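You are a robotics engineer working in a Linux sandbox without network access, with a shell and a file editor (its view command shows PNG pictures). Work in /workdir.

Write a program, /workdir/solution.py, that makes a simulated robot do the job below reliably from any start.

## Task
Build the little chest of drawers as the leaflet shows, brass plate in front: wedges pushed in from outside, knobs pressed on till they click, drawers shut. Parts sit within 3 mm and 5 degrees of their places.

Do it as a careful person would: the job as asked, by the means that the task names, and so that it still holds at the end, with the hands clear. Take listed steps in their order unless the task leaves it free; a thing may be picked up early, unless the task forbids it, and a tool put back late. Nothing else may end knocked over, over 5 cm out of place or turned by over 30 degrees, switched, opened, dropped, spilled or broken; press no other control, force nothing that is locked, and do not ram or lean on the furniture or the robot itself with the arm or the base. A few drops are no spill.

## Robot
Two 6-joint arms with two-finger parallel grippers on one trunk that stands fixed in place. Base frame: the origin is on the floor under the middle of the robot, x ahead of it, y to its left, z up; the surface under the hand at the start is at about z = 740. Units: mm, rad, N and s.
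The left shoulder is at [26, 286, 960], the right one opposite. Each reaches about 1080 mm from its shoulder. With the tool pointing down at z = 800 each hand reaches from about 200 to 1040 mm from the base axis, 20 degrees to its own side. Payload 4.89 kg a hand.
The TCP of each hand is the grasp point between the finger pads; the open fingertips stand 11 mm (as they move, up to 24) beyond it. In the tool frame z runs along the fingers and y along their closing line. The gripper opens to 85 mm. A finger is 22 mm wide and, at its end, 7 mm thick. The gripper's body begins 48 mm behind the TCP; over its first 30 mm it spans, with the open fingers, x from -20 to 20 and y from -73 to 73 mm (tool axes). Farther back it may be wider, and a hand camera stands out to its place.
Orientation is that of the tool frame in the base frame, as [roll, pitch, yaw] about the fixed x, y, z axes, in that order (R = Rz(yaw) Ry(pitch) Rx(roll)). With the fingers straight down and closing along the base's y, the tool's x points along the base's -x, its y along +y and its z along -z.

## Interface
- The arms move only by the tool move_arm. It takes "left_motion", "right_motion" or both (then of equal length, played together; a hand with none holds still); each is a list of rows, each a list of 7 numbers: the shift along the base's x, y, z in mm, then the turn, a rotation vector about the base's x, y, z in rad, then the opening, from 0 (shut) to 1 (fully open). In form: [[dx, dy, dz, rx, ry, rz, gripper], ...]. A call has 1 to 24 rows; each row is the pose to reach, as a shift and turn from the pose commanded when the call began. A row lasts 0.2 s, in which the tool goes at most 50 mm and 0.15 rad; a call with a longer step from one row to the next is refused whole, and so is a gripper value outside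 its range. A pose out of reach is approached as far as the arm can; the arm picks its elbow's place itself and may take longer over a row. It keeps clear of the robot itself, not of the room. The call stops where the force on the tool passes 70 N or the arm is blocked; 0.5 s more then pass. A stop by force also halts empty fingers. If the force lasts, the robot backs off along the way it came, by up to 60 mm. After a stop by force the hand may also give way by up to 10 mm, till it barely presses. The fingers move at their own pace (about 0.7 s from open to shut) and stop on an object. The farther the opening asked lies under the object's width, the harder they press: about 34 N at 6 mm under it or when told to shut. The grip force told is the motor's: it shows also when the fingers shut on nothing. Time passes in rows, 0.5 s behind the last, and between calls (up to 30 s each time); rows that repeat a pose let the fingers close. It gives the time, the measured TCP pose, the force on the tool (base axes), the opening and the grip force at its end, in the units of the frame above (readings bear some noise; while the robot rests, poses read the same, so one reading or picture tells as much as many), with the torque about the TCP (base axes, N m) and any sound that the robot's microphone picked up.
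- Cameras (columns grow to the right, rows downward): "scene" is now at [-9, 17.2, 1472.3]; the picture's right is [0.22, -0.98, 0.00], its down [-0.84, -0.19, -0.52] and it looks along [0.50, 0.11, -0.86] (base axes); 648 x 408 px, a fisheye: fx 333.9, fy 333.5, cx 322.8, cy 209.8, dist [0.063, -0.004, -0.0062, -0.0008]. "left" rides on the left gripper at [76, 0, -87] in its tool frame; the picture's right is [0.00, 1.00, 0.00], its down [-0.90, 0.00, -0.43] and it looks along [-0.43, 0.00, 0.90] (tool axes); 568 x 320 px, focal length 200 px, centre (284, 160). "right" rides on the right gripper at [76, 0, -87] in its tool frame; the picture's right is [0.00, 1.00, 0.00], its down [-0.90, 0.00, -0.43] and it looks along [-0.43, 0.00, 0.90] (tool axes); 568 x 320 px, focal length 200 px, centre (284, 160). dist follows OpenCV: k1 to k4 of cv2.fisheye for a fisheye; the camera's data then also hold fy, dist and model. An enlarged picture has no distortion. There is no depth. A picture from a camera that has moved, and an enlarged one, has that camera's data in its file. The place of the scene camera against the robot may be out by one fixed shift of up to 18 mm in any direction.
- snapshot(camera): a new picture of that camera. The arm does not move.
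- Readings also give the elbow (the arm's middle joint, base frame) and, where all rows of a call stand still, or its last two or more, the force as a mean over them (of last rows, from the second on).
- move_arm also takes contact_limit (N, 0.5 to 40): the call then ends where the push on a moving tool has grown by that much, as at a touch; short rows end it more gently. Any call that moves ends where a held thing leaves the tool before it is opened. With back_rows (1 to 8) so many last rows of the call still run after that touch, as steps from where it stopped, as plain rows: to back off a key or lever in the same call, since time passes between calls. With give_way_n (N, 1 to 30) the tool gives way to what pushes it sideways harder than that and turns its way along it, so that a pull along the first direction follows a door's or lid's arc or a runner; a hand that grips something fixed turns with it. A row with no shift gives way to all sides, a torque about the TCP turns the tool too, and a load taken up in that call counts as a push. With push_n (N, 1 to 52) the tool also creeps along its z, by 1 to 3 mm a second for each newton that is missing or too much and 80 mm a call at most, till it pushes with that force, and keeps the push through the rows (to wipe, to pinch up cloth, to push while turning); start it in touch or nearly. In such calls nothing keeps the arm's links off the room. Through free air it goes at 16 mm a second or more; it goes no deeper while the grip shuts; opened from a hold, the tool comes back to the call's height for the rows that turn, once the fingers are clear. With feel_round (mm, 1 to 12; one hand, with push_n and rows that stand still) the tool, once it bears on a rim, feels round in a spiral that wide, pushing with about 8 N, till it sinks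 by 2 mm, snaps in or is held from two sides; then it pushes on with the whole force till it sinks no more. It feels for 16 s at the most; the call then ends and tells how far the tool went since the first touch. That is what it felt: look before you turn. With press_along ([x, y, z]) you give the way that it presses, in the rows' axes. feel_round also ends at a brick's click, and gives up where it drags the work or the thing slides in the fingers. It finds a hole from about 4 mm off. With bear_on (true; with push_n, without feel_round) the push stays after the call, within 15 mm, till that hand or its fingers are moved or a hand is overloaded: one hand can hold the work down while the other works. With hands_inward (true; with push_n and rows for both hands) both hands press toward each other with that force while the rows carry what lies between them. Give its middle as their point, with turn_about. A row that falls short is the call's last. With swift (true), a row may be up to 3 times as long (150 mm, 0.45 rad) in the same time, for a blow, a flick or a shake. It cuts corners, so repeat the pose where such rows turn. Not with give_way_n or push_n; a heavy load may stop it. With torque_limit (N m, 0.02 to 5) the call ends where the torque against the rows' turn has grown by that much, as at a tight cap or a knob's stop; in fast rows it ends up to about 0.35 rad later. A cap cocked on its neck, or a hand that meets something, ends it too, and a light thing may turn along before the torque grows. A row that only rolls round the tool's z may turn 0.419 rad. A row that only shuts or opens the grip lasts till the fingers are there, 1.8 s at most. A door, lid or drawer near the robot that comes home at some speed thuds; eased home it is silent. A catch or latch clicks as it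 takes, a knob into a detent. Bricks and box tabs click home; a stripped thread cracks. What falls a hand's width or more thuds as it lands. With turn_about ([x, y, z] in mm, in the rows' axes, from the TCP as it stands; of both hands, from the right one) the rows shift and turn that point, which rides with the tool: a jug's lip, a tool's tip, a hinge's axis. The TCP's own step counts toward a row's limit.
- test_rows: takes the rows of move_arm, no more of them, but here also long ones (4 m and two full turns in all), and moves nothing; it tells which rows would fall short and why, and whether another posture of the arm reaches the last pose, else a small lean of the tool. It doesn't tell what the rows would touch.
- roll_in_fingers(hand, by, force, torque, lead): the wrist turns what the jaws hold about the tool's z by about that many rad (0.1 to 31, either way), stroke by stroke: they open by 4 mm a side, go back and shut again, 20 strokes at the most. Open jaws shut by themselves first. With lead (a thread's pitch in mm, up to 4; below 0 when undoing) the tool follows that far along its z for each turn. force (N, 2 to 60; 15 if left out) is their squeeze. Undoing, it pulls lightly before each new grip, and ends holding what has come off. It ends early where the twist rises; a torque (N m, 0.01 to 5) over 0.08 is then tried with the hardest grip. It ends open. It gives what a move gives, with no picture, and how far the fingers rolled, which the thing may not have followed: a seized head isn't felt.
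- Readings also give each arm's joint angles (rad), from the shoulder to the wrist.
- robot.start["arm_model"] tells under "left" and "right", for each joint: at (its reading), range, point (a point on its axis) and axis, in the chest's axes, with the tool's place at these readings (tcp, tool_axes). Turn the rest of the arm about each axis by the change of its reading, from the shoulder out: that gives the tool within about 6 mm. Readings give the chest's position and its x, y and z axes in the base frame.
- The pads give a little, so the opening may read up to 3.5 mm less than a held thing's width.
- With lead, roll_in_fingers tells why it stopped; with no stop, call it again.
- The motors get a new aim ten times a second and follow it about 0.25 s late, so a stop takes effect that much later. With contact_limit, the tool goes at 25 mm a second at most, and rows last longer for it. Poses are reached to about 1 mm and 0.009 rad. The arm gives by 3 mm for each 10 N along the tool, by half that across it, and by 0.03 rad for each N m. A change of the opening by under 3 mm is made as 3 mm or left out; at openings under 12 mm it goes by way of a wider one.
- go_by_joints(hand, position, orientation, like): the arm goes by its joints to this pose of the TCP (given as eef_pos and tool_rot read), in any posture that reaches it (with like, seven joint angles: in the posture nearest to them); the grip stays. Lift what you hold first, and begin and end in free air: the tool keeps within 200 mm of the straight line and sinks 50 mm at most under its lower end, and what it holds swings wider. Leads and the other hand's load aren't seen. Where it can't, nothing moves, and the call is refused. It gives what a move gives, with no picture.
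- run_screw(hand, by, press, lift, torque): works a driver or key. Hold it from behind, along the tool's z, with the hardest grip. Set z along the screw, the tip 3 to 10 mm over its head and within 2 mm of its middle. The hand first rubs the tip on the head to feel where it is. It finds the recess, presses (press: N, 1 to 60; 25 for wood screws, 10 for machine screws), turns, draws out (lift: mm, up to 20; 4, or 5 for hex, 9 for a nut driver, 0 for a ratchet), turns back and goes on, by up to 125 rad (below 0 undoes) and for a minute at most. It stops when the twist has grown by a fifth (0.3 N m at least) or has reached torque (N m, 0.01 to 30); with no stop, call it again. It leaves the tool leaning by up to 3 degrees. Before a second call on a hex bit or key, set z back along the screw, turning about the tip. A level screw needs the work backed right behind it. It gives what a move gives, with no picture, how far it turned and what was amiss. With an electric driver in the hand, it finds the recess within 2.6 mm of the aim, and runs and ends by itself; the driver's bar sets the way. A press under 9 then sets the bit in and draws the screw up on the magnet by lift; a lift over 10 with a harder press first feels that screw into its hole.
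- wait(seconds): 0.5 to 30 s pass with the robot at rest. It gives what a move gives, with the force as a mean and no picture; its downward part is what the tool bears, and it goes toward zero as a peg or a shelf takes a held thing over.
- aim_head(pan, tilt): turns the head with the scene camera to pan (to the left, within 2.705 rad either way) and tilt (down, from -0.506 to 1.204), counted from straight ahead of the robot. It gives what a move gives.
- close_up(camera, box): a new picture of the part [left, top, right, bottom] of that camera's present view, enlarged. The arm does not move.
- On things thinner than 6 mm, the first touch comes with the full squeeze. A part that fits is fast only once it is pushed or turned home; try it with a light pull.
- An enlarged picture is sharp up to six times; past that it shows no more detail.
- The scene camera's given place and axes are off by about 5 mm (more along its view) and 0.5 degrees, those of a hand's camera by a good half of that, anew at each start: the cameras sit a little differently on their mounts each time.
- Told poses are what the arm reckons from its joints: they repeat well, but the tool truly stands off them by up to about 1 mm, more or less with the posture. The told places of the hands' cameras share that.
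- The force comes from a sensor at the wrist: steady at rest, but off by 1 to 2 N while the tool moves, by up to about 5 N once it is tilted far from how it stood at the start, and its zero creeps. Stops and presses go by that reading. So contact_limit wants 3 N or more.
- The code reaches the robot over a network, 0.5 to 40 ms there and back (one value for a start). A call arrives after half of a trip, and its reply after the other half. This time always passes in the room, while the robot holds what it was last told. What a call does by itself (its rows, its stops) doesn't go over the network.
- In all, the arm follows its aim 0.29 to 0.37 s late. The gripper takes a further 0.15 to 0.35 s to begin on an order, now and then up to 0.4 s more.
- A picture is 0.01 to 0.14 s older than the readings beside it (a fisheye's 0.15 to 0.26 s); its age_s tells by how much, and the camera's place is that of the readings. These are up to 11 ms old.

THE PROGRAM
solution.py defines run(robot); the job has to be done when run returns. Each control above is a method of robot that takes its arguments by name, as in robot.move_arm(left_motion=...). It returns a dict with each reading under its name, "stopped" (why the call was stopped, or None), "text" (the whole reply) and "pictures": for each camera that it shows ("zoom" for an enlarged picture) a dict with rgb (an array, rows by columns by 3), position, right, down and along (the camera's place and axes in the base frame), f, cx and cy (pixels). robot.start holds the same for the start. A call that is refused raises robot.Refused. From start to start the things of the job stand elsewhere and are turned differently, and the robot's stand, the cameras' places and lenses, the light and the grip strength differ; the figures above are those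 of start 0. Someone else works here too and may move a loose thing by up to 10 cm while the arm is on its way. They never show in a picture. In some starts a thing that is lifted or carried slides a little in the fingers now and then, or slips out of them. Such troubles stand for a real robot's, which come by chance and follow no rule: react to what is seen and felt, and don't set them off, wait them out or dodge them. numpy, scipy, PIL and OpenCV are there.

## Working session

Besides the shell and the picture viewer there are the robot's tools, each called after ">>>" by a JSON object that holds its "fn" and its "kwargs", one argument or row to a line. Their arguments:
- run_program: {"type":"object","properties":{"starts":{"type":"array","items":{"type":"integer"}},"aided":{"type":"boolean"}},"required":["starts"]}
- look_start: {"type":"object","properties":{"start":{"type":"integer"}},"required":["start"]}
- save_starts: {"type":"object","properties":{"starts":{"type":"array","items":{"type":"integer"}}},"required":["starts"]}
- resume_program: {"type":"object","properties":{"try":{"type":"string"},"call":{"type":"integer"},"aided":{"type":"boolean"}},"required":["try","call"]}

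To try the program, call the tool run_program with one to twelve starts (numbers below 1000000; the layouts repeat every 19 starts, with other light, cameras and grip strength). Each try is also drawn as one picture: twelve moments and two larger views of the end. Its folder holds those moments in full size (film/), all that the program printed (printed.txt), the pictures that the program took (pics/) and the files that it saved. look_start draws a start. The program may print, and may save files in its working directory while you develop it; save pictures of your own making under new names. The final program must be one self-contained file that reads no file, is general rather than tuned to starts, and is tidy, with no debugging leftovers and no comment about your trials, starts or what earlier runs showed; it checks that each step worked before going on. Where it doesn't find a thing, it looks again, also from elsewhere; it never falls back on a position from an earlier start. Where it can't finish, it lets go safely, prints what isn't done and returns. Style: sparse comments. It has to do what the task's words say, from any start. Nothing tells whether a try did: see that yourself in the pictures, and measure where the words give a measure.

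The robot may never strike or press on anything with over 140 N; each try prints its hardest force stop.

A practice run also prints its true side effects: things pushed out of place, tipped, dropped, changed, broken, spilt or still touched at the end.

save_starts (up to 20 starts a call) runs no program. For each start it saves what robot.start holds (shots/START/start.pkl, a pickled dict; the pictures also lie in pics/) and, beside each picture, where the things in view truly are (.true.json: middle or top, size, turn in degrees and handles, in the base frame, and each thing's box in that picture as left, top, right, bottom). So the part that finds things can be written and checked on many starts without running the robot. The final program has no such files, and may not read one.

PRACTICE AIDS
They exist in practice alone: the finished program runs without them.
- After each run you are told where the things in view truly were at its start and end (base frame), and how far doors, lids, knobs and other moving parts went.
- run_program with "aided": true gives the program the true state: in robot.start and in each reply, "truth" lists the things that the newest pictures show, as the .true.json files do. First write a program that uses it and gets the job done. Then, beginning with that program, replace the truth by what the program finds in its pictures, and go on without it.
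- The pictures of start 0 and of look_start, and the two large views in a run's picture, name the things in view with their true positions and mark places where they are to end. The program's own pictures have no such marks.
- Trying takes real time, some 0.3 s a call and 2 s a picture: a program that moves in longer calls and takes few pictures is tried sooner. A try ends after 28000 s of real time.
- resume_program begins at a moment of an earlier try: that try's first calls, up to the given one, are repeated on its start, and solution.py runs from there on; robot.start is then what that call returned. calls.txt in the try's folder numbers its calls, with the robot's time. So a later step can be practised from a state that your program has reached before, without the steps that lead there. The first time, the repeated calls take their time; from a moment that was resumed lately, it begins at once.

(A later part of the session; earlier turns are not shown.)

```bash
cd /workdir && cat src/d_vision.py src/g_hand.py
```

```text
# ---------------------------------------------------------------- seeing

class View:
    """An undistorted picture and the pose of its camera (x right, y down, z along)."""

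    def __init__(self, picture, correction=np.eye(4)):
        self.rgb = np.asarray(picture['rgb'])
        self.f, self.centre = picture['f'], np.array([picture['cx'], picture['cy']])
        self.size = np.array(self.rgb.shape[1::-1])
        self.told = camera_pose(picture)
        self.pose = self.told @ correction
        self.tone = cv2.GaussianBlur(self.rgb.astype(np.float32), (0, 0), 0.7)
        self.blockers = []

    @property
    def eye(self):
        return self.pose[:3, 3]

    def project(self, points):
        local = (points - self.eye) @ self.pose[:3, :3]
        return self.centre + self.f * local[..., :2] / np.maximum(local[..., 2:], 1.0)

    def rays(self, pixels):
        flat = (np.asarray(pixels, float) - self.centre) / self.f
        return np.concatenate([flat, np.ones_like(flat[..., :1])], -1) @ self.pose[:3, :3].T

    def on_plane(self, pixels, height):
        rays = self.rays(pixels)
        return self.eye + rays * (height - self.eye[2]) / np.minimum(rays[..., 2:], -1e-3)

    def pixel_size(self, point):
        return max((point - self.eye) @ self.pose[:3, 2], 30.0) / self.f

    def shows(self, points, others=(), border=3):
        pixels = self.project(points)
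        seen = ((pixels > border) & (pixels < self.size - border)).all(1)
        for shape, pose, margin in [(*other, -0.005) for other in others] + self.blockers:
            if seen.any():
                back = inv(pose)
                seen[seen] = ~shape.hides(place(back, points[seen]), place(back, self.eye), margin)
        return seen

    def sample(self, image, pixels):
        where = (pixels - 0.5).astype(np.float32)
        return cv2.remap(image, where[..., 0], where[..., 1], cv2.INTER_LINEAR, borderMode=cv2.BORDER_REPLICATE)


def camera_pose(picture):
    pose = shift(*picture['position'])
    pose[:3, :3] = Rotation.from_matrix(np.array([picture[k] for k in ('right', 'down', 'along')]).T).as_matrix()
    return pose


def visible_edges(view, shape, pose, others=()):
    """Edge points in sight: their pixels, their normals in the picture, and how a step of the pose shifts them."""
    eye = place(inv(pose), view.eye)
    sight = unit(eye - shape.points)
    outline = (sight * shape.n1).sum(1) * (sight * shape.n2).sum(1) < 0
    keep = np.flatnonzero((outline | ~shape.soft) & (np.abs((sight * shape.along).sum(1)) < 0.97))
    keep = keep[view.shows(place(pose, shape.points[keep]), [(shape, pose), *others])]
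    points = place(pose, shape.points[keep])
    pixels = view.project(points)
    along = unit(view.project(points + 0.1 * shape.along[keep] @ pose[:3, :3].T) - pixels)
    normals, local = along[:, ::-1] * [1, -1], (points - view.eye) @ view.pose[:3, :3]
    slope = (np.c_[normals, -(normals * local[:, :2]).sum(1) / local[:, 2]] * view.f / local[:, 2:]) @ view.pose[:3, :3].T
    return pixels, normals, np.c_[slope, np.cross(points - pose[:3, 3], slope)]


def edge_slopes(view, shape, pose, others):
    """How the edge points that the view would show shift with the shape's pose, turns counted at its radius."""
    return visible_edges(view, shape, pose, others)[2] / np.repeat([1, shape.radius], 3)


def doubt_left(slopes):
    return np.trace(np.linalg.inv(slopes.T @ slopes + 0.1 * np.eye(6)))


class EdgeScan:
    """Contrast across a shape's edges in one view."""
    STEP = 0.5

    def __init__(self, view, shape, pose, others, spread):
        pixels, normals, self.jacobian = visible_edges(view, shape, pose, others)
        self.count = len(pixels)
        if not self.count:
            return
        self.reach = int(np.clip(np.linalg.norm(self.jacobian @ spread, axis=1).max() + 4, 5, 70) / self.STEP)
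        self.offsets = np.arange(-self.reach, self.reach + 1) * self.STEP
        lines = pixels[:, None] + normals[:, None] * (np.arange(-self.reach - 2, self.reach + 3) * self.STEP)[:, None]
        aside = normals[:, None, ::-1] * [1, -1]
        tones = np.mean([view.sample(view.tone, lines + k * aside) for k in (-2, -1, 0, 1, 2)], axis=0)
        rise = tones[:, 4:] - tones[:, :-4]
        self.contrast = np.linalg.norm(rise, axis=2)
        relative = ((rise / (tones[:, :-4] + rise / 2 + 25)) ** 2).sum(2)
        self.strength = relative / (relative + 0.12 ** 2)

    def score(self, steps, blur):
        """Summed edge strength after each of the steps."""
        stride = 1 + self.count // 200
        merit = cv2.GaussianBlur(self.strength[::stride], (0, 1), max(blur / self.STEP, 0.5))
        columns = (steps @ self.jacobian[::stride].T / self.STEP + self.reach).astype(np.float32)
        rows = np.broadcast_to(np.arange(len(merit), dtype=np.float32), columns.shape)
        return stride * cv2.remap(merit, columns, rows, cv2.INTER_NEAREST, borderMode=cv2.BORDER_REPLICATE).sum(1)

    def nearest(self, step, width):
        """For each point the offset and weight of the edge that best explains it after the step."""
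        left, mid, right = self.contrast[:, :-2], self.contrast[:, 1:-1], self.contrast[:, 2:]
        peak = (mid > left) & (mid >= right)
        offsets = self.offsets[1:-1] + self.STEP * 0.5 * (right - left) / np.maximum(2 * mid - left - right, 1e-6) * peak
        miss = offsets - (self.jacobian @ step)[:, None]
        weight = peak * self.strength[:, 1:-1] * np.exp(-0.5 * (miss / width) ** 2)
        best = np.arange(self.count), weight.argmax(1)
        return offsets[best], weight[best]


def leeway(shifts, turns, frame=np.eye(4), lever=np.zeros(3)):
    """Columns: how far a pose at the lever's end may be off along (mm) and about (degrees) the frame's axes."""
    axes = frame[:3, :3]
    return np.block([[axes * shifts, np.cross((axes * rad(turns)).T, lever).T], [np.zeros((3, 3)), axes * rad(turns)]])


CLOSE = leeway((2.5, 2.5, 2.5), (1, 1, 1))


class Fit:
    """The pose, near a guess, at which a shape's edges lie on those in the views."""

    def __init__(self, views, shape, guess, spread, others=(), search=True):
        self.pose, self.match, self.count, self.information = guess, 0.0, 0, np.zeros((6, 6))
        used = np.zeros(6)
        for stage in range(0 if search else 1, 3):
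            scans = [EdgeScan(view, shape, self.pose, others, spread * (stage == 0)) for view in views]
            scans = [scan for scan in scans if scan.count]
            self.count = sum(scan.count for scan in scans)
            if self.count < 8:
                self.match = 0.0
                return
            change = self._search(scans, spread) if stage == 0 else np.zeros(6)
            change = self._settle(scans, spread, used, change, (1.5, 1.0, 0.7)[stage])
            used += change
            self.pose = moved(self.pose, spread @ change)
        self.match = np.concatenate([scan.nearest(spread @ change, 1.0)[1] for scan in scans]).mean()

    @staticmethod
    def _search(scans, spread):
        random = np.random.default_rng(0)
        swing = np.median(np.concatenate([np.linalg.norm(scan.jacobian @ spread, axis=1) for scan in scans]))
        best = np.zeros((1, 6))
        for scale, count in ((1.0, 4000), (0.3, 2000), (0.12, 1000), (0.05, 600)):
            tries = best[random.integers(len(best), size=count)] + scale * random.uniform(-1, 1, (count, 6))
            tries = np.vstack([best, np.clip(tries, -1.1, 1.1)])
            scores = sum(scan.score(tries @ spread.T, max(0.12 * scale * swing, 0.5)) for scan in scans)
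            best = tries[np.argsort(-scores * (1 - 0.01 * (tries ** 2).sum(1)))[:12]]
        return best[0]

    def _settle(self, scans, spread, used, change, width):
        jacobian = np.vstack([scan.jacobian for scan in scans])
        slopes = jacobian @ spread
        for _ in range(4):
            offsets, weights = map(np.concatenate, zip(*(scan.nearest(spread @ change, width) for scan in scans)))
            weights = weights * 0.5
            change = np.linalg.solve(slopes.T @ (slopes * weights[:, None]) + 4 * np.eye(6),
                                     slopes.T @ (weights * offsets) - 4 * used)
        self.information = jacobian.T @ (jacobian * weights[:, None])
        return change


def calibrated(sightings, doubt, height):
    """The camera's offset from its told pose that makes several fits of one resting part agree.

    Returns that offset, the part's pose and the worst disagreement left. Sightings are (view, fit) pairs."""
    start = flattened(sightings[0][1].pose)
    start[2, 3] = sightings[0][1].pose[2, 3]

    def misses(change):
        offset, pose = moved(np.eye(4), change[:6]), moved(start, np.r_[change[6:9], 0, 0, change[9]])
        rows = [change[:6] / doubt, [(pose[2, 3] - height) / 0.3]]
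        for view, fit in sightings:
            expected = view.pose @ inv(view.told @ offset) @ pose
            noise = np.linalg.inv(fit.information + 1e-3 * np.eye(6)) + np.diag([0.2] * 3 + [0.001] * 3) ** 2
            rows.append(np.linalg.solve(np.linalg.cholesky(noise), step_between(fit.pose, expected)))
        return np.concatenate(rows)

    change = least_squares(misses, np.zeros(10), x_scale=[1, 1, 1, 0.003, 0.003, 0.003, 1, 1, 1, 0.01]).x
    return moved(np.eye(4), change[:6]), moved(start, np.r_[change[6:9], 0, 0, change[9]]), np.abs(misses(change)).max()


def reconciled(views, fits, guesses, spreads):
    """Poses of a part and of the chest that best explain their fits, keyed like these by (view, thing).

    All that view 1 shows may be off by one small step. The chest counts less, since its parts have play."""
    links, discord = {}, leeway((1.5, 1.5, 1.5), (0.4, 0.4, 0.4))
    for view, thing in itertools.product((0, 1), repeat=2):
        lever = np.eye(6)
        lever[:3, 3:] = np.cross(guesses[thing][:3, 3] - guesses[0][:3, 3], np.eye(3))
        own = [spread * (i == thing) for i, spread in enumerate(spreads)]
        links[view, thing] = np.hstack(own + [view * lever @ discord])
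    normal, pull = 4 * np.eye(18), np.zeros(18)
    for (view, thing), fit in fits.items():
        weight = links[view, thing].T @ fit.information * views[view].pixel_size(guesses[0][:3, 3]) ** 2 * (4.0, 1.5)[thing]
        normal += weight @ links[view, thing]
        pull += weight @ step_between(guesses[thing], fit.pose)
    change = np.linalg.solve(normal, pull)
    return {key: moved(guesses[key[1]], link @ change) for key, link in links.items()}


def flattened(pose):
    return shift(*pose[:3, 3]) @ turn(Z, heading_of(pose[:3, 0]))


def stitched(pictures, f=900.0):
    """One picture from several enlargements of the same camera's view."""
    spans = [(np.array([(0, 0), p['rgb'].shape[1::-1]]) - (p['cx'], p['cy'])) * f / p['f'] for p in pictures]
    low, high = np.min(spans, axis=(0, 1)), np.max(spans, axis=(0, 1))
    width, height = (high - low).astype(int)
    total, weight = np.zeros((height, width, 3), np.float32), np.full((height, width, 1), 1e-6, np.float32)
    for picture, span in zip(pictures, spans):
        scale = f / picture['f']
        warp = np.c_[np.eye(2) * scale, span[0] - low + (scale - 1) / 2]
        rows, columns = (np.minimum(np.arange(n), np.arange(n)[::-1]) for n in picture['rgb'].shape[:2])
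        fade = cv2.warpAffine(np.minimum.outer(rows, columns).astype(np.float32), warp, (width, height))[..., None]
        total += fade * cv2.warpAffine(picture['rgb'], warp, (width, height), borderMode=cv2.BORDER_REPLICATE)
        weight += fade
    return {**pictures[0], 'rgb': (total / weight).astype(np.uint8), 'f': f, 'cx': -low[0], 'cy': -low[1]}



class Link:
    """The robot and its latest readings."""

    def __init__(self, robot):
        self.robot, self.readings, self.rested, self.clicks = robot, robot.start, True, 0

    def call(self, name, **arguments):
        count_call()
        try:
            reply = getattr(self.robot, name)(**arguments)
        except self.robot.Refused as refusal:
            raise Failed(f'the robot refused: {refusal}') from None
        truly(reply, name)
        sounds = [line for line in reply['text'].splitlines() if line.startswith('heard')]
        self.clicks += any('snap' in sound or 'click' in sound for sound in sounds)
        if 'left_eef_pos' in reply:
            self.readings, self.rested = reply, name == 'wait'
        return reply

    def rest(self):
        """Lets the arms creep to their end, so that the readings go with the next picture."""
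        if not self.rested:
            self.call('wait', seconds=0.6)

    def close_up(self, camera, box):
        return self.call('close_up', camera=camera, box=[int(round(edge)) for edge in box])['pictures']['zoom']


class Head:
    """The head's camera, whose told place is put right by what the hands see."""
    DOUBT = np.array([12, 12, 5, 0.008, 0.008, 0.008])

    def __init__(self, link):
        self.link, self.view, self.rise, self.error, self.anchors = link, None, 0.0, np.zeros(6), {}

    def look(self):
        self.link.call('aim_head', pan=0.0, tilt=0.9)
        self.link.rest()
        self.view = View(stitched([self.link.close_up('scene', (left, top, left + 190, top + 190))
                                   for left in (138, 318) for top in (25, 205)]))
        self.view.colours = Colours(self.view, table_tint(self.view.rgb))
        return self.amend(self.error)

    def amend(self, error):
        self.error, self.view.pose = error, moved(raised(self.view.told, self.rise), error)
        return self.view

    def learn(self, things):
        """Learns from the things that are sure, and shifts the others to match."""
        seen = [thing for thing in things if thing.pixel is not None]
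        self.anchors.update({thing: np.r_[thing.pixel, thing.middle] for thing in seen if thing.sure})
        pairs = np.reshape(list(self.anchors.values()), (-1, 5))

        def misses(error):
            return np.r_[error / self.DOUBT, (self.amend(error).project(pairs[:, 2:]) - pairs[:, :2]).ravel()]

        self.amend(least_squares(misses, self.error, x_scale=self.DOUBT, loss='soft_l1', f_scale=2.0).x)
        for thing in seen:
            if not thing.sure:
                thing.pose = shift(*self.view.on_plane(thing.pixel, thing.middle[2]) - thing.middle) @ thing.pose


class Hand:
    def __init__(self, link, name):
        start = link.robot.start
        self.link, self.name = link, name
        self.shoulder = np.add(start['chest position'], start['arm_model'][name]['point'][0])
        self.berth = shift(360, np.sign(self.shoulder[1]) * 450, 1100) @ pointing()
        self.camera = View(start['pictures'][name])
        self.mount = inv(self.pose) @ self.camera.told
        self.lens, self.tint = None, None
        self.aim, self.opening = self.pose, SPAN
        self.thing, self.grip, self.hold, self.source = None, None, None, None
        self.way_out, self.mishaps = None, collections.Counter()

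    def reading(self, name):
        return np.array(self.link.readings[f'{self.name}_{name}'], float)

    @property
    def pose(self):
        pose = shift(*self.reading('eef_pos'))
        pose[:3, :3] = Rotation.from_euler('xyz', self.reading('tool_rot')).as_matrix()
        return pose

    @property
    def width(self):
        return float(self.reading('grip_width'))

    @property
    def body(self):
        width = round(self.width if self.thing else self.opening)
        return gripper(width, width)

    @property
    def load(self):
        return (self.thing.shape, self.grip) if self.thing else None

    def balls(self):
        return Posture(self.shoulder, self.pose).balls(self.width)

    def holds(self):
        return self.width > 2.5

    def follow(self, poses, opening=None, loaded=False, **options):
        """Moves through the poses; tells whether a touch ended the move."""
        self.opening = self.opening if opening is None else opening
        for first in range(0, len(poses), 20):
            part = poses[first:first + 20]
            rows = [[*map(float, step_between(self.aim, pose)), float(np.clip(self.opening / SPAN, 0, 1))] for pose in part]
            reply = self.link.call('move_arm', **{f'{self.name}_motion': rows}, **options)
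            heard(reply)
            astray = gap_between(self.pose, part[-1])[0] > (25 if loaded else 6)
            self.aim = self.pose if reply['stopped'] or astray or 'push_n' in options else part[-1]
            if self.thing and (not self.holds() or 'left the tool' in (reply['stopped'] or '')):
                raise Failed(f'the {self.thing.kind} slipped out of the {self.name} hand')
            if options and (reply['stopped'] or astray):
                return True
            if reply['stopped'] or astray:
                raise Failed(f"the {self.name} hand was stopped: {reply['stopped'] or 'it fell short'}")
        return False

    def glide(self, pose, opening=None, pace=24.0, **options):
        return self.follow(straight(self.aim, pose, pace) + [pose], opening, **options)

    def corrected(self, pose):
        """The aim that takes out the arm's present lag on the way to the pose."""
        return moved(pose, step_between(self.pose, self.aim))

    def settle(self, pose, tolerance=0.45, **options):
        if self.glide(pose, **options):
            raise Failed(f'the {self.name} hand met something on its way')
        for _ in range(3):
            distance, angle = gap_between(self.pose, pose)
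            if distance < tolerance and angle < 0.2:
                break
            self.follow([self.corrected(pose)] * 2)

    def withdraw(self):
        """Leaves a tight place, or one at which the hand presses."""
        if self.way_out is not None:
            pose, self.way_out = self.way_out, None
            self.glide(pose, pace=10, loaded=True)
            self.aim = self.aim if gap_between(self.aim, self.pose)[0] < 3 else self.pose

    def feel_in(self, start, end, force, nudges, tolerance=3.5):
        """Goes from start to end, with one nudge after the other where it meets a rim; tells whether it got there."""
        for k, nudge in enumerate(nudges):
            self.settle(nudge @ start, **({} if k else {'contact_limit': 10}))
            self.glide(self.corrected(nudge @ end), pace=3, contact_limit=force)
            note('   feel', step_between(nudge @ end, self.pose)[:3], self.reading('ft_force'))
            if gap_between(self.pose, nudge @ end)[0] < tolerance:
                return True
        return False

    def press(self, direction, force, depth):
        """Pushes on by up to the depth till it meets that force, then gives way till it barely presses."""
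        free = self.reading('ft_force')
        self.glide(shift(*depth * direction) @ self.aim, pace=1.2, contact_limit=force)
        for _ in range(4):
            load = (free - self.reading('ft_force')) @ direction
            note('   press', load)
            if load < 2.5:
                break
            self.follow([shift(*-direction * load / 4.5) @ self.aim], loaded=True)
        self.aim = self.pose

    def set_fingers(self, opening):
        self.follow([self.aim], opening)

    def equip(self, view, tool, width=None):
        """Notes in the view what the hand itself hides."""
        view.blockers = [(fingers(round(width or self.width)), tool, 0.3), (PALM, tool, 0.0)]
        return view

    def imagined(self, tool, width=None):
        """The camera's view from that tool pose, with no picture in it."""
        view = copy.copy(self.camera)
        view.pose = tool @ self.mount
        return self.equip(view, tool, width)

    def look(self, points=None):
        """A picture, enlarged to the points if there are any."""
        self.link.rest()
        if points is None:
            picture = self.link.call('snapshot', camera=self.name)['pictures'][self.name]
        else:
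            pixels, size = self.imagined(self.pose).project(points), self.camera.size
            box = np.clip([pixels.min(0) - 3, pixels.max(0) + 3], 0, size)
            half = np.maximum((box[1] - box[0]) / 2, size / 11)
            middle = np.clip(box.mean(0), half, size - half)
            picture = self.link.close_up(self.name, np.r_[middle - half, middle + half])
        view = View({**picture, 'position': place(self.pose, self.mount[:3, 3])}, LEVEL if self.lens is None else self.lens)
        if self.tint is None:
            self.tint = table_tint(view.rgb)
        view.colours = Colours(view, self.tint)
        return self.equip(view, self.pose)
```

```bash
cd /workdir && cat src/h_grasp.py src/f_arm.py; cat dev/t37.py dev/t38.py
```

```text
# ---------------------------------------------------------------- grasps

class Hold:
    """A way to pinch a part: along an axis through a point, which lies so deep in the pads and so far off their middle."""

    def __init__(self, point, axis, width, depths, slides=(0,), play=10.0, cost=0.0):
        self.width, self.opening = width, min(width + play, SPAN)
        self.body = gripper(round(width + 3.2, 1), self.opening)
        self.tips = box(both(11), both(width / 2), (fingertip(width),))
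        grips, costs = [], []
        for closing, angle in itertools.product((axis, -axis), range(0, 360, 5)):
            along = place(turn(axis, angle), np.roll(np.abs(axis), 1))
            frame = shift(*point)
            frame[:3, :3] = np.c_[np.cross(closing, along), closing, along]
            for depth, slide in itertools.product(depths, slides):
                grips.append(frame @ shift(-slide, 0, depth - fingertip(width)))
                costs.append(cost + 0.2 * abs(depth - depths[0]) + 0.05 * abs(slide))
        self.grips, self.costs = np.array(grips), np.array(costs)


SIDE_HOLDS = [Hold((0, 0, 102), X, 12, (14, 9)), Hold((0, 0, 100), Y, 36, (4, 1, -2), (0, -4, 4), cost=4)]
HOLDS = {
    'plinth': [Hold((x, -1, 0), X, 51.4, (6,), play=5.6) for x in both(32)],
    'rack': [Hold((x, 0, 0), X, 46.6, (6,), play=6.3) for x in both(30)],
    'knob block': [Hold((0, 0, -6), axis, 68, (6,), (0, -12, 12), play=9) for axis in (X, Y)],
    'left side': SIDE_HOLDS,
    'right side': SIDE_HOLDS,
    'partition': [Hold((0, 0, 70), X, 12, (12, 7)), Hold((0, 0, 68), Y, 80, (4, 1, -2), (0, -4, 4), cost=4)],
    'back': [Hold((x, 0, 71), Y, 6, (12, 7, 3), cost=0.03 * abs(x) - 0.6) for x in (*both(22), *both(32), *both(43))],
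    'cover': [Hold((0, 0, 24), Y, 16, (9, 6, 3), play=14)],
    'wedge': [Hold((-15, 0, 7), Y, 14, (2, 3.5, 0.5), (0, -3, 3, -5, 5)), Hold((0, 0, 4), X, 43.9, (1, -1), cost=1)],
    'shelf': [Hold((0, -27, 4), X, 58.3, (3.3, 2.3, 1.3, 0.3), play=9),
              Hold((0, 0, 4), X, 58.3, (3.3,), cost=0.3), Hold((0, 0, 4), Y, 80, (3.3,), cost=2)],
    'drawer': [Hold((0, -27, 24), X, 50.9, (8, 3, 0), play=9), Hold((0, 0, 21), X, 50.9, (6, 0), cost=0.3),
               Hold((0, 27, 24), X, 50.9, (6, 0), cost=1), Hold((0, 0, 18), Y, 80, (3, -3), cost=2)],
    'knob': [Hold((0, 0, 12.5), X, 15, (7, 5.5, 4, 2.5), (0, -2, 2, -4, 4, -6, 6), play=8),
             Hold((0, 0, 12.5), X, 15, (1.6, 1.1), (0, 1.4, 2.2, 2.8), play=8, cost=1.3),
             Hold((0, 0, 5), Z, 26, (5, 3), (0, -3, 3, -6, 6), play=7, cost=1)],
}

# Turns that leave a part as it was.
ALIKE = collections.defaultdict(lambda: [LEVEL], {
    'partition': [LEVEL, turn(Z, 180)], 'back': [LEVEL, turn(Z, 180)], 'cover': [LEVEL, turn(Z, 180)],
    'shelf': [a @ b for a in (LEVEL, turn(Z, 180)) for b in (LEVEL, shift(z=8) @ turn(Y, 180))],
    'knob': [turn(Z, angle) for angle in range(0, 360, 15)],
})

# How a part goes in. How far short of home it meets the chest, is surely inside, and is let go;
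# the lean of the tool towards the chest; the play above its bed; the force that tells of a rim.
Fitting = collections.namedtuple('Fitting', 'run inside short lean play force')
FITTINGS = {
    **dict.fromkeys(('left side', 'right side', 'partition'), Fitting(13, -1.5, 0, 0, 0, 16)),
    'back': Fitting(86, 78.5, 0, 0, 0, 16),
    'cover': Fitting(33, -1.5, 0, 0, 0, 20),
    'wedge': Fitting(30, 13, 13, 15, 1.2, 6),
    'shelf': Fitting(80, 69, 38, 10, 0.35, 6),
    'drawer': Fitting(90, 69, 42, 20, 0.35, 6),
    'knob': Fitting(8, 2, 0, 40, 0, 5),
}
# Where the fingertips push a part home.
FACES = {'wedge': (-21.9, 0, 6.5), 'shelf': (0, -40, 4), 'drawer': (0, -40, 12), 'knob': (0, 0, 18)}
HOVER = 45.0
FIRM = 12.0

Plan = collections.namedtuple('Plan', 'hand thing hold grip alike goal cost')


def backed(tool, distance):
    return tool @ shift(z=-distance)


def grasp_plan(scene, hands, things, goals, way=-Z, lean=0, run=0, goal_costs=0.0):
    """The cheapest way for one of the hands to take one of the things and bring it to one of the goals, or None.

    Going in at a goal takes a run along the way."""
    kind, goals, options = things[0].kind, np.array(goals), []
    for hand, hold in itertools.product(hands, HOLDS[kind]):
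        puts = Posture(hand.shoulder, goals[:, None] @ hold.grips)
        if way[2] < -0.5:
            off = puts.tilt / 25
        else:
            wished = pointing(heading_of(way), lean)[:3, 2]
            off = np.degrees(np.arccos(np.clip(puts.tools[..., :3, 2] @ wished, -1, 1))) / 12
        camera_ahead = puts.tools[..., :3, 0] @ (way * (1, 1, 0)) > 0.1
        put_costs = puts.strain() + np.where(off < 3, off ** 2, np.inf) + (1 + lean / 8) * camera_ahead
        put_costs += np.reshape(goal_costs, (-1, 1))
        usable = np.flatnonzero(np.isfinite(put_costs.min(0)))
        for thing in things:
            picks = Posture(hand.shoulder, (thing.pose @ np.array(ALIKE[kind]))[:, None] @ hold.grips[usable])
            pick_costs = picks.strain() + (picks.tilt / 45) ** 2 + 2 * hand.mishaps[kind]
            pick_costs[(picks.tools[..., 2, :3] @ hold.tips.T).min(-1) + picks.tools[..., 2, 3] < TABLE + 0.5] = np.inf
            totals = hold.costs[usable] + pick_costs.min(0) + put_costs[:, usable].min(0)
            options += [(totals[k], hand, thing, hold, usable[k], pick_costs[:, k], put_costs[:, usable[k]])
                        for k in np.flatnonzero(np.isfinite(totals))]

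    @functools.lru_cache(None)
    def room(hand, *without):
        other = hands[hand is hands[0]]
        return Room(hand, scene.table, scene.besides(*without), Posture(other.shoulder, other.berth).balls(SPAN))

    @functools.lru_cache(None)
    def can_put(hand, thing, hold, i, goal):
        passing = [goals[goal], *straight(goals[goal], shift(*-way * (run + 20)) @ goals[goal], 20)]
        tools = [pose @ hold.grips[i] for pose in passing] + [backed(goals[goal] @ hold.grips[i], 30)]
        if not all(room(hand, thing, *scene.riders(thing)).clears(tool, hold.body) for tool in tools):
            return False
        beside_chest = room(hand, thing, *scene.all('plinth'))
        return not run or all(beside_chest.body_gap(thing.shape, pose, 2) > 1 for pose in passing)

    def can_pick(hand, thing, hold, i, alike):
        tool = thing.pose @ ALIKE[kind][alike] @ hold.grips[i]
        passing = tool, backed(tool, 15), backed(tool, HOVER), raised(tool, 30), raised(tool, 70)
        return all(room(hand).clears(pose, hold.body) for pose in passing)

    def first(costs, most, fits):
        return next((k for k in np.argsort(costs)[:most] if np.isfinite(costs[k]) and fits(k)), None)

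    best = None
    for total, hand, thing, hold, i, pick_costs, put_costs in sorted(options, key=lambda option: option[0])[:2000]:
        if best and total > best.cost - 0.5:
            break
        goal = first(put_costs, 3, functools.partial(can_put, hand, thing, hold, i))
        alike = None if goal is None else first(pick_costs, 12, functools.partial(can_pick, hand, thing, hold, i))
        if alike is not None:
            ends = thing.pose @ ALIKE[kind][alike], goals[goal]
            cost = hold.costs[i] + pick_costs[alike] + put_costs[goal] + sum(
                room(hand, thing, *scene.riders(thing)).tightness(hold.body, end @ hold.grips[i]) for end in ends)
            if not best or cost < best.cost:
                best = Plan(hand, thing, hold, hold.grips[i], ALIKE[kind][alike], goal, cost)
    return best


def distances(thing, spots, heading, *areas):
    """How far the thing is from rectangles (middle, half size) laid at each of the spots."""
    points = place(thing.pose, thing.shape.points[::1 + len(thing.shape.points) // 100])
    local = place(turn(Z, -heading), points[None] - spots[:, None])[..., :2]
    return [np.linalg.norm((np.abs(local - middle) - half).clip(0), axis=2).min(1) for middle, half in areas]


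def best_site(scene, hands):
    """Where the chest stands with its front towards the robot and room to work, and the parts that are in the way there."""
    chest = scene.all('plinth')[0]
    spots = box(np.arange(500, 800, 12), np.arange(-160, 340, 12), (TABLE + 18,))
    tools = [(0, shift(-90, 0, 115) @ pointing(0, 15)), (0, shift(64, 0, 180) @ pointing(90)),
             (1, shift(90, 0, 115) @ pointing(180, 15)), (1, shift(-32, -70, 30) @ pointing(90, 42)),
             (1, shift(-32, -90, 80) @ pointing(90, 10))]
    upright = [shift(x, 0, 30) @ pointing(heading) for x in both(32) for heading in both(90)]
    best = np.inf, None, []
    for heading in np.arange(min(heading_of(scene.table.pose[:3, 0]), -90) - 10, -64, 7.5):
        sites = np.array([shift(*spot) for spot in spots]) @ turn(Z, heading)
        cost = 0.002 * np.linalg.norm(spots - chest.pose[:3, 3], axis=1)
        cost += sum(Posture(hands[side].shoulder, sites @ tool).strain() for side, tool in tools)
        cost += np.min([Posture(hand.shoulder, chest.pose @ grip).strain() + Posture(hand.shoulder, sites @ grip).strain()
                        for hand in hands for grip in upright], axis=0)
        for corners, least in ((box(both(96), both(56), (0,)), 25), (box(both(60), (-140,), (0,)), -200)):
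            margin = scene.table.margin(spots[:, None] + place(turn(Z, heading), corners)).min(1)
            cost += np.where(margin > least, 2 * np.exp(-margin.clip(-40) / 40), np.inf)
        hindrances = {}
        for thing in scene.things:
            if thing is not chest:
                beside, ahead = distances(thing, spots, heading, ((0, 0), (96, 56)), ((0, -120), (65, 65)))
                weight, reach = {'leaflet': (5, 45), 'cover': (2, 20)}.get(thing.kind, (4, 25))
                hindrance = np.where(beside > 10, weight * np.exp(-beside / reach), np.inf)
                hindrance += {'cover': 0, 'drawer': 2, 'wedge': 0.5}.get(thing.kind, 6) * np.exp(-ahead / 15)
                if thing.kind in ('drawer', 'wedge', 'shelf', 'cover'):
                    hindrances[thing] = hindrance
                    hindrance = hindrance.clip(max=3)
                cost += hindrance
        i = cost.argmin()
        if cost[i] < best[0]:
            best = cost[i], sites[i], [thing for thing, hindrance in hindrances.items() if hindrance[i] > 3]
    note('site', best[0], [t.kind for t in best[2]])
    if best[1] is None:
        raise Failed('there is no room for the chest')
    return best[1:]

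# ---------------------------------------------------------------- the arms

SPAN = 85.0
UPPER_ARM, FOREARM, WRIST_OFFSET, WRIST_LINK, TOOL_LENGTH = 425.0, 392.0, 134.0, 100.0, 242.0
TRUNK = Body([box((-300, 166), both(560), (0, 800)), box((-200, 70), both(120), (0, 1550))])
PALM = Body([box(both(20), both(40), (-140, -48))])


def fingertip(opening):
    """How far the fingertips stand beyond the tool point."""
    return np.interp(opening, (0, 13, 30, 51, 60, 73, 85), (24.1, 24.7, 23.7, 20.9, 19.0, 15.4, 11.2))


@functools.lru_cache(None)
def gripper(least, most):
    """The room that the gripper takes at all openings between the two."""
    tip, inner, outer = fingertip(least), least / 2, most / 2
    solids = [hull(box(both(20), both(outer + 22), (tip - 45,)), box(both(20), both(max(outer + 30, 48)), (tip - 62,)),
                   box(both(20), both(62 + outer / 4), (-78,))),
              hull(ring(40, -78, 8), ring(48, -95, 8), ring(48, -140, 8)),
              hull(box((35,), both(24), (-122, -98)), box((97,), both(24), (-77,)), box((108,), both(24), (-101, -122)))]
    for side in (1, -1):
        solids += [box(both(11), (side * inner, side * (outer + 7)), (tip - 8, tip)),
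                   box(both(11), (side * inner, side * (outer + 13.5)), (tip - 36, tip - 7.5)),
                   hull(box(both(11), (side * inner, side * (outer + 13.5)), (tip - 32,)),
                        box(both(15), (side * inner, side * (outer + 30)), (tip - 43, tip - 56)))]
    return Body(solids)


@functools.lru_cache(None)
def fingers(opening):
    return Body(gripper(opening, opening).solids[3:])


class Posture:
    """The elbow-up posture of an arm for one tool pose or an array of them."""

    def __init__(self, shoulder, tools):
        side, along = np.sign(shoulder[1]), tools[..., :3, 2]
        self.shoulder, self.tools = shoulder, tools
        self.wrist = tools[..., :3, 3] - TOOL_LENGTH * along
        x, y = np.moveaxis(self.wrist - shoulder, -1, 0)[:2]
        self.radius = np.hypot(x, y)
        pan = np.arctan2(y, x) + side * np.arcsin(WRIST_OFFSET / np.maximum(self.radius, WRIST_OFFSET))
        self.outward = side * np.stack([-np.sin(pan), np.cos(pan), 0 * pan], -1)
        self.link = side * unit(np.cross(along, self.outward))
        self.line = self.wrist - WRIST_LINK * self.link + WRIST_OFFSET * self.outward - shoulder
        self.spare = UPPER_ARM + FOREARM - np.linalg.norm(self.line, axis=-1)
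        link_x, link_y = ((self.link * tools[..., :3, axis]).sum(-1) for axis in (0, 1))
        self.roll = np.degrees(np.arctan2(link_y, -link_x))
        self.tilt = np.degrees(np.arccos(np.clip(-along[..., 2], -1, 1)))
        self.possible = (self.spare > 10) & (self.spare < 650) & (np.abs(self.roll) < 168) & (self.tilt < 66)
        self.possible &= self.radius > 220  # with the wrist right over the shoulder, the elbow swings into the trunk

    def strain(self):
        stretch = 3 * np.exp(-self.spare.clip(0) / 35) + np.exp((self.spare - 610) / 25)
        return np.where(self.possible, stretch + 0.2 * (self.roll / 120) ** 2 + (self.roll / 165) ** 10, np.inf)

    def arm_balls(self):
        """Centres and radii of balls that cover the arm down to the gripper."""
        length = np.linalg.norm(self.line)
        ahead = (UPPER_ARM ** 2 - FOREARM ** 2 + length ** 2) / (2 * length)
        up = np.sign(self.shoulder[1]) * unit(np.cross(self.line, self.outward))
        elbow = self.shoulder + self.line * ahead / length + up * np.sqrt(max(UPPER_ARM ** 2 - ahead ** 2, 0))
        end, inward, along = self.shoulder + self.line, -WRIST_OFFSET * self.outward, self.tools[:3, 2]
        links = [(self.shoulder + inward, elbow + inward, 80, 8), (elbow + inward, elbow, 70, 3), (elbow, end, 52, 9),
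                 (end - 0.1 * inward, end + inward, 50, 5), (end + inward - 20 * self.link, self.wrist, 50, 4),
                 (self.wrist - 20 * along, self.wrist + 100 * along, 48, 5)]
        return np.vstack([np.c_[np.linspace(a, b, count), np.full(count, radius)] for a, b, radius, count in links])

    def balls(self, opening):
        hand = np.array([(0, 0, -105, 50), (0, 0, -62, 32), (80, 0, -99, 38), (48, 0, -110, 28)]
                        + [ball for y in (1, -1) for ball in ((0, y * 46, -62, 32), (0, y * (opening / 2 + 14), -25, 26),
                                                              (0, y * (opening / 2 + 5), 8, 20))], float)
        return np.vstack([self.arm_balls(), np.c_[place(self.tools, hand[:, :3]), hand[:, 3]]])


def ball_gap(some, others):
    return (cdist(some[:, :3], others[:, :3]) - some[:, 3:] - others[:, 3]).min()


def straight(a, b, length=45.0, angle=7.5):
    """Poses from a, left out, to b, in steps of at most that length and angle."""
    distance, degrees = gap_between(a, b)
    count, step = int(max(distance / length, degrees / angle)) + 1, step_between(a, b)
    return [moved(a, step * (i + 1) / count) for i in range(count)]


class Room:
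    """The free room for one hand among the things, the table, the wall behind it and the other arm."""
    ENOUGH = 20.0

    def __init__(self, hand, table, things, other_arm=None):
        self.hand, self.table, self.other_arm = hand, table, other_arm
        self.clouds = [place(pose, shape.cloud).T.astype(np.float32) for shape, pose in things]
        self.bounds = np.array([(*place(pose, shape.middle), shape.radius) for shape, pose in things]).reshape(-1, 4)

    def near(self, point, reach):
        close = np.linalg.norm(self.bounds[:, :3] - point, axis=1) < self.bounds[:, 3] + reach
        return np.hstack([self.clouds[i] for i in np.flatnonzero(close)] + [np.zeros((3, 0), np.float32)])

    def body_gap(self, body, pose, enough=ENOUGH):
        back = inv(pose).astype(np.float32)
        points = back[:3, :3] @ self.near(place(pose, body.middle), body.radius + enough) + back[:3, 3:]
        return body.gap_to(points, min(enough, place(pose, body.corners)[:, 2].min() - TABLE + 1.1))

    def tightness(self, body, pose):
        """A cost that grows as the body comes near to the things."""
        back = inv(pose).astype(np.float32)
        points = back[:3, :3] @ self.near(place(pose, body.middle), body.radius + 6) + back[:3, 3:]
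        return 1.5 * np.exp(1 - body.gap_to(points, 6) / 1.5)

    def arm_gap(self, tool):
        """The arm's least gap, less a margin for what the balls leave out."""
        posture = Posture(self.hand.shoulder, tool)
        if not posture.possible:
            return -np.inf
        balls = posture.balls(SPAN / 2)
        wrist = balls[17:-10]
        gaps = [(wrist[:, 2] - wrist[:, 3]).min() - TABLE - 15, -(TRUNK.depth(balls[11:, :3]) + balls[11:, 3]).max() - 10]
        if self.table is not None:
            gaps.append((self.table.high[1] - place(inv(self.table.pose), balls[:, :3])[:, 1] - balls[:, 3]).min())
        if self.other_arm is not None:
            gaps.append(ball_gap(balls, self.other_arm) - 5)
        points = self.near(posture.wrist, 200).T[::6]
        if len(points):
            gaps.append((cdist(wrist[:, :3], points).min(1) - wrist[:, 3]).min() - 8)
        return min(gaps)

    def gap(self, tool, body, load=None):
        load_gap = self.body_gap(load[0], tool @ load[1]) if load else np.inf
        return min(self.body_gap(body, tool), self.arm_gap(tool), load_gap)

    def clears(self, tool, body):
        return self.body_gap(body, tool, 1.6) > 1.5 and self.arm_gap(tool) > 1.5

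    def swing(self, a, b):
        """Poses from a to b on a straight line, the tool turning as the wrist's joints do."""
        rolls = [Posture(self.hand.shoulder, pose).roll for pose in (a, b)]
        poses = [a]
        for share in np.linspace(0, 1, 2 + int(max(abs(rolls[1] - rolls[0]), gap_between(a, b)[1]) / 25))[1:]:
            pose = a + share * (b - a)
            along = unit(pose[:3, 2])
            across = unit(np.cross(along, X))
            pose[:3, :3] = np.c_[np.cross(across, along), across, along]
            poses.append(pose @ turn(Z, np.interp(share, (0, 1), rolls) - Posture(self.hand.shoulder, pose).roll))
        path, last = [], a
        fine = [pose for p, q in zip(poses, poses[1:]) for pose in straight(p, q, 10, 1.7)]
        for before, pose in zip([a] + fine, fine):
            if np.any(np.array(gap_between(last, pose)) > (48, 8.3)):
                path.append(before)
                last = before
        return path + [b]

    def drawn_in(self, tool, pull):
        """The pose pulled towards the shoulder, as far as the arm has room to fold."""
        pull = np.clip(Posture(self.hand.shoulder, tool).radius - 290, 0, pull)
        return shift(*pull * unit((self.hand.shoulder - tool[:3, 3]) * (1, 1, 0))) @ tool

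    def path(self, a, b, body, load=None):
        """A free way from a to b that rises no higher than it must."""
        ends = min(self.gap(a, body, load), self.gap(b, body, load))
        kinds = (np.clip(ends - 1, 8, 14), max(a[2, 3], b[2, 3])), (4, max(a[2, 3], b[2, 3])), (np.clip(ends - 1, 1, 4), 0)
        for (need, level), height, pull in itertools.product(kinds, (0, 30, 60, 100, 150, 210, 280), (0, 90, 200)):
            tops = [self.drawn_in(raised(pose, max(level - pose[2, 3], 0) + height), pull) for pose in (a, b)]
            if not Posture(self.hand.shoulder, np.array(tops)).possible.all():
                continue
            middle = self.swing(*tops)
            checks = (pose for p, q in zip(tops[:1] + middle, middle) for pose in straight(p, q, 4 * need + 18, 9))
            if all(self.gap(pose, body, load) > need for pose in itertools.chain(tops, checks)):
                note('  path', need, level, height, pull) if need <= 4 else None
                legs = straight(a, tops[0], 24), straight(tops[1], b, 24)
                if all(self.gap(pose, body, load) > min(ends - 1, need, 6) for pose in legs[0] + legs[1]):
                    return straight(a, tops[0]) + middle + straight(tops[1], b)
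        raise Failed(f'no free way for the {self.hand.name} hand')
import re,glob,sys,numpy as np
np.set_printoptions(precision=1,suppress=True,linewidth=200)
def vecs(l): return [np.array(list(map(float,m.split()))) for m in re.findall(r'\[([-0-9. e]+)\]',l)]
for f in sorted(glob.glob(f'runs/{sys.argv[1]}*/log.txt')):
    out=[];kind=None;st=None
    for l in open(f):
        if l.startswith('=='): kind=l.split(':')[1].strip(); out.append('|' if kind=='knob' else '')
        if l.startswith('take') and kind=='knob': out.append(l.split()[-0 if 0 else 2][0] if l.split()[1]=='knob' and l.split()[2]!='block' else '')
        if l.startswith('  steady'): st=vecs(l)[0]
        if l.startswith('  entered'):
            ok='True' in l
            if kind=='knob': out.append(('ok' if ok else 'MISS')+f'({np.hypot(*st[:2]):.1f})')
            elif not ok: out.append('MISS:'+kind)
    print(f.split('/')[1],' '.join(o for o in out if o))
import sys; sys.path.insert(0,'dev')
from replay import *
job=load_job('runs/025_start3027/state698.pkl')
L,R=job.hands; run='024_start3027'
vp,(kp,cp)=pickle.load(open('runs/025_start3027/seen/0716_knob_0.pkl','rb'))
knob=job.scene.all('knob')[0]; job.scene.remove(knob); R.thing=knob
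R.grip=R.mount@R.lens@inv(vp)@kp
slot=job.steps[0][1]
chest=job.chest
stage(job,run,{R:743,L:744},{R:14.8,L:85})
chest.pose=R.pose@R.mount@R.lens@inv(vp)@cp
lib.NOTES=True
def report(tag):
    k=inv(chest.pose)@R.pose@R.grip
    print(tag,'tip in chest',place(k,(0,0,-8))-place(slot,(0,0,0)),'axis',k[:3,2],'chest',chest.pose[:3,3],heading_of(chest.pose[:3,0]).round(2),'grip',R.grip[:3,3],R.grip[:3,2])
for calls in ((743,744),(750,),(761,762),(768,),(799,800),(801,802),(808,),(851,852),(853,854),(860,)):
    stage(job,run,dict(zip((R,L),calls)),{R:14.8,L:85})
    L.way_out=None if len(calls)==2 else LEVEL
    R.link.rest=lambda:None
    knob.pose=before=R.pose@R.grip; pinch=R.pose@shift(z=16)
    slips=[shift(z=-12)]+[pinch@turn(Y,a)@inv(pinch) for a in (*both(14),*both(28))]
    seen=job.measure(R,knob,slot,(9,1,9),(.8,8,.8),pinch,(slips,()))
    if seen: R.grip=inv(R.pose)@knob.pose
    report(str(calls))
pickle.dump(IMS,open('/tmp/ims.pkl','wb'))
for i,im in enumerate(IMS): cv2.imwrite(f'/tmp/im{i:02d}.png',im)
```

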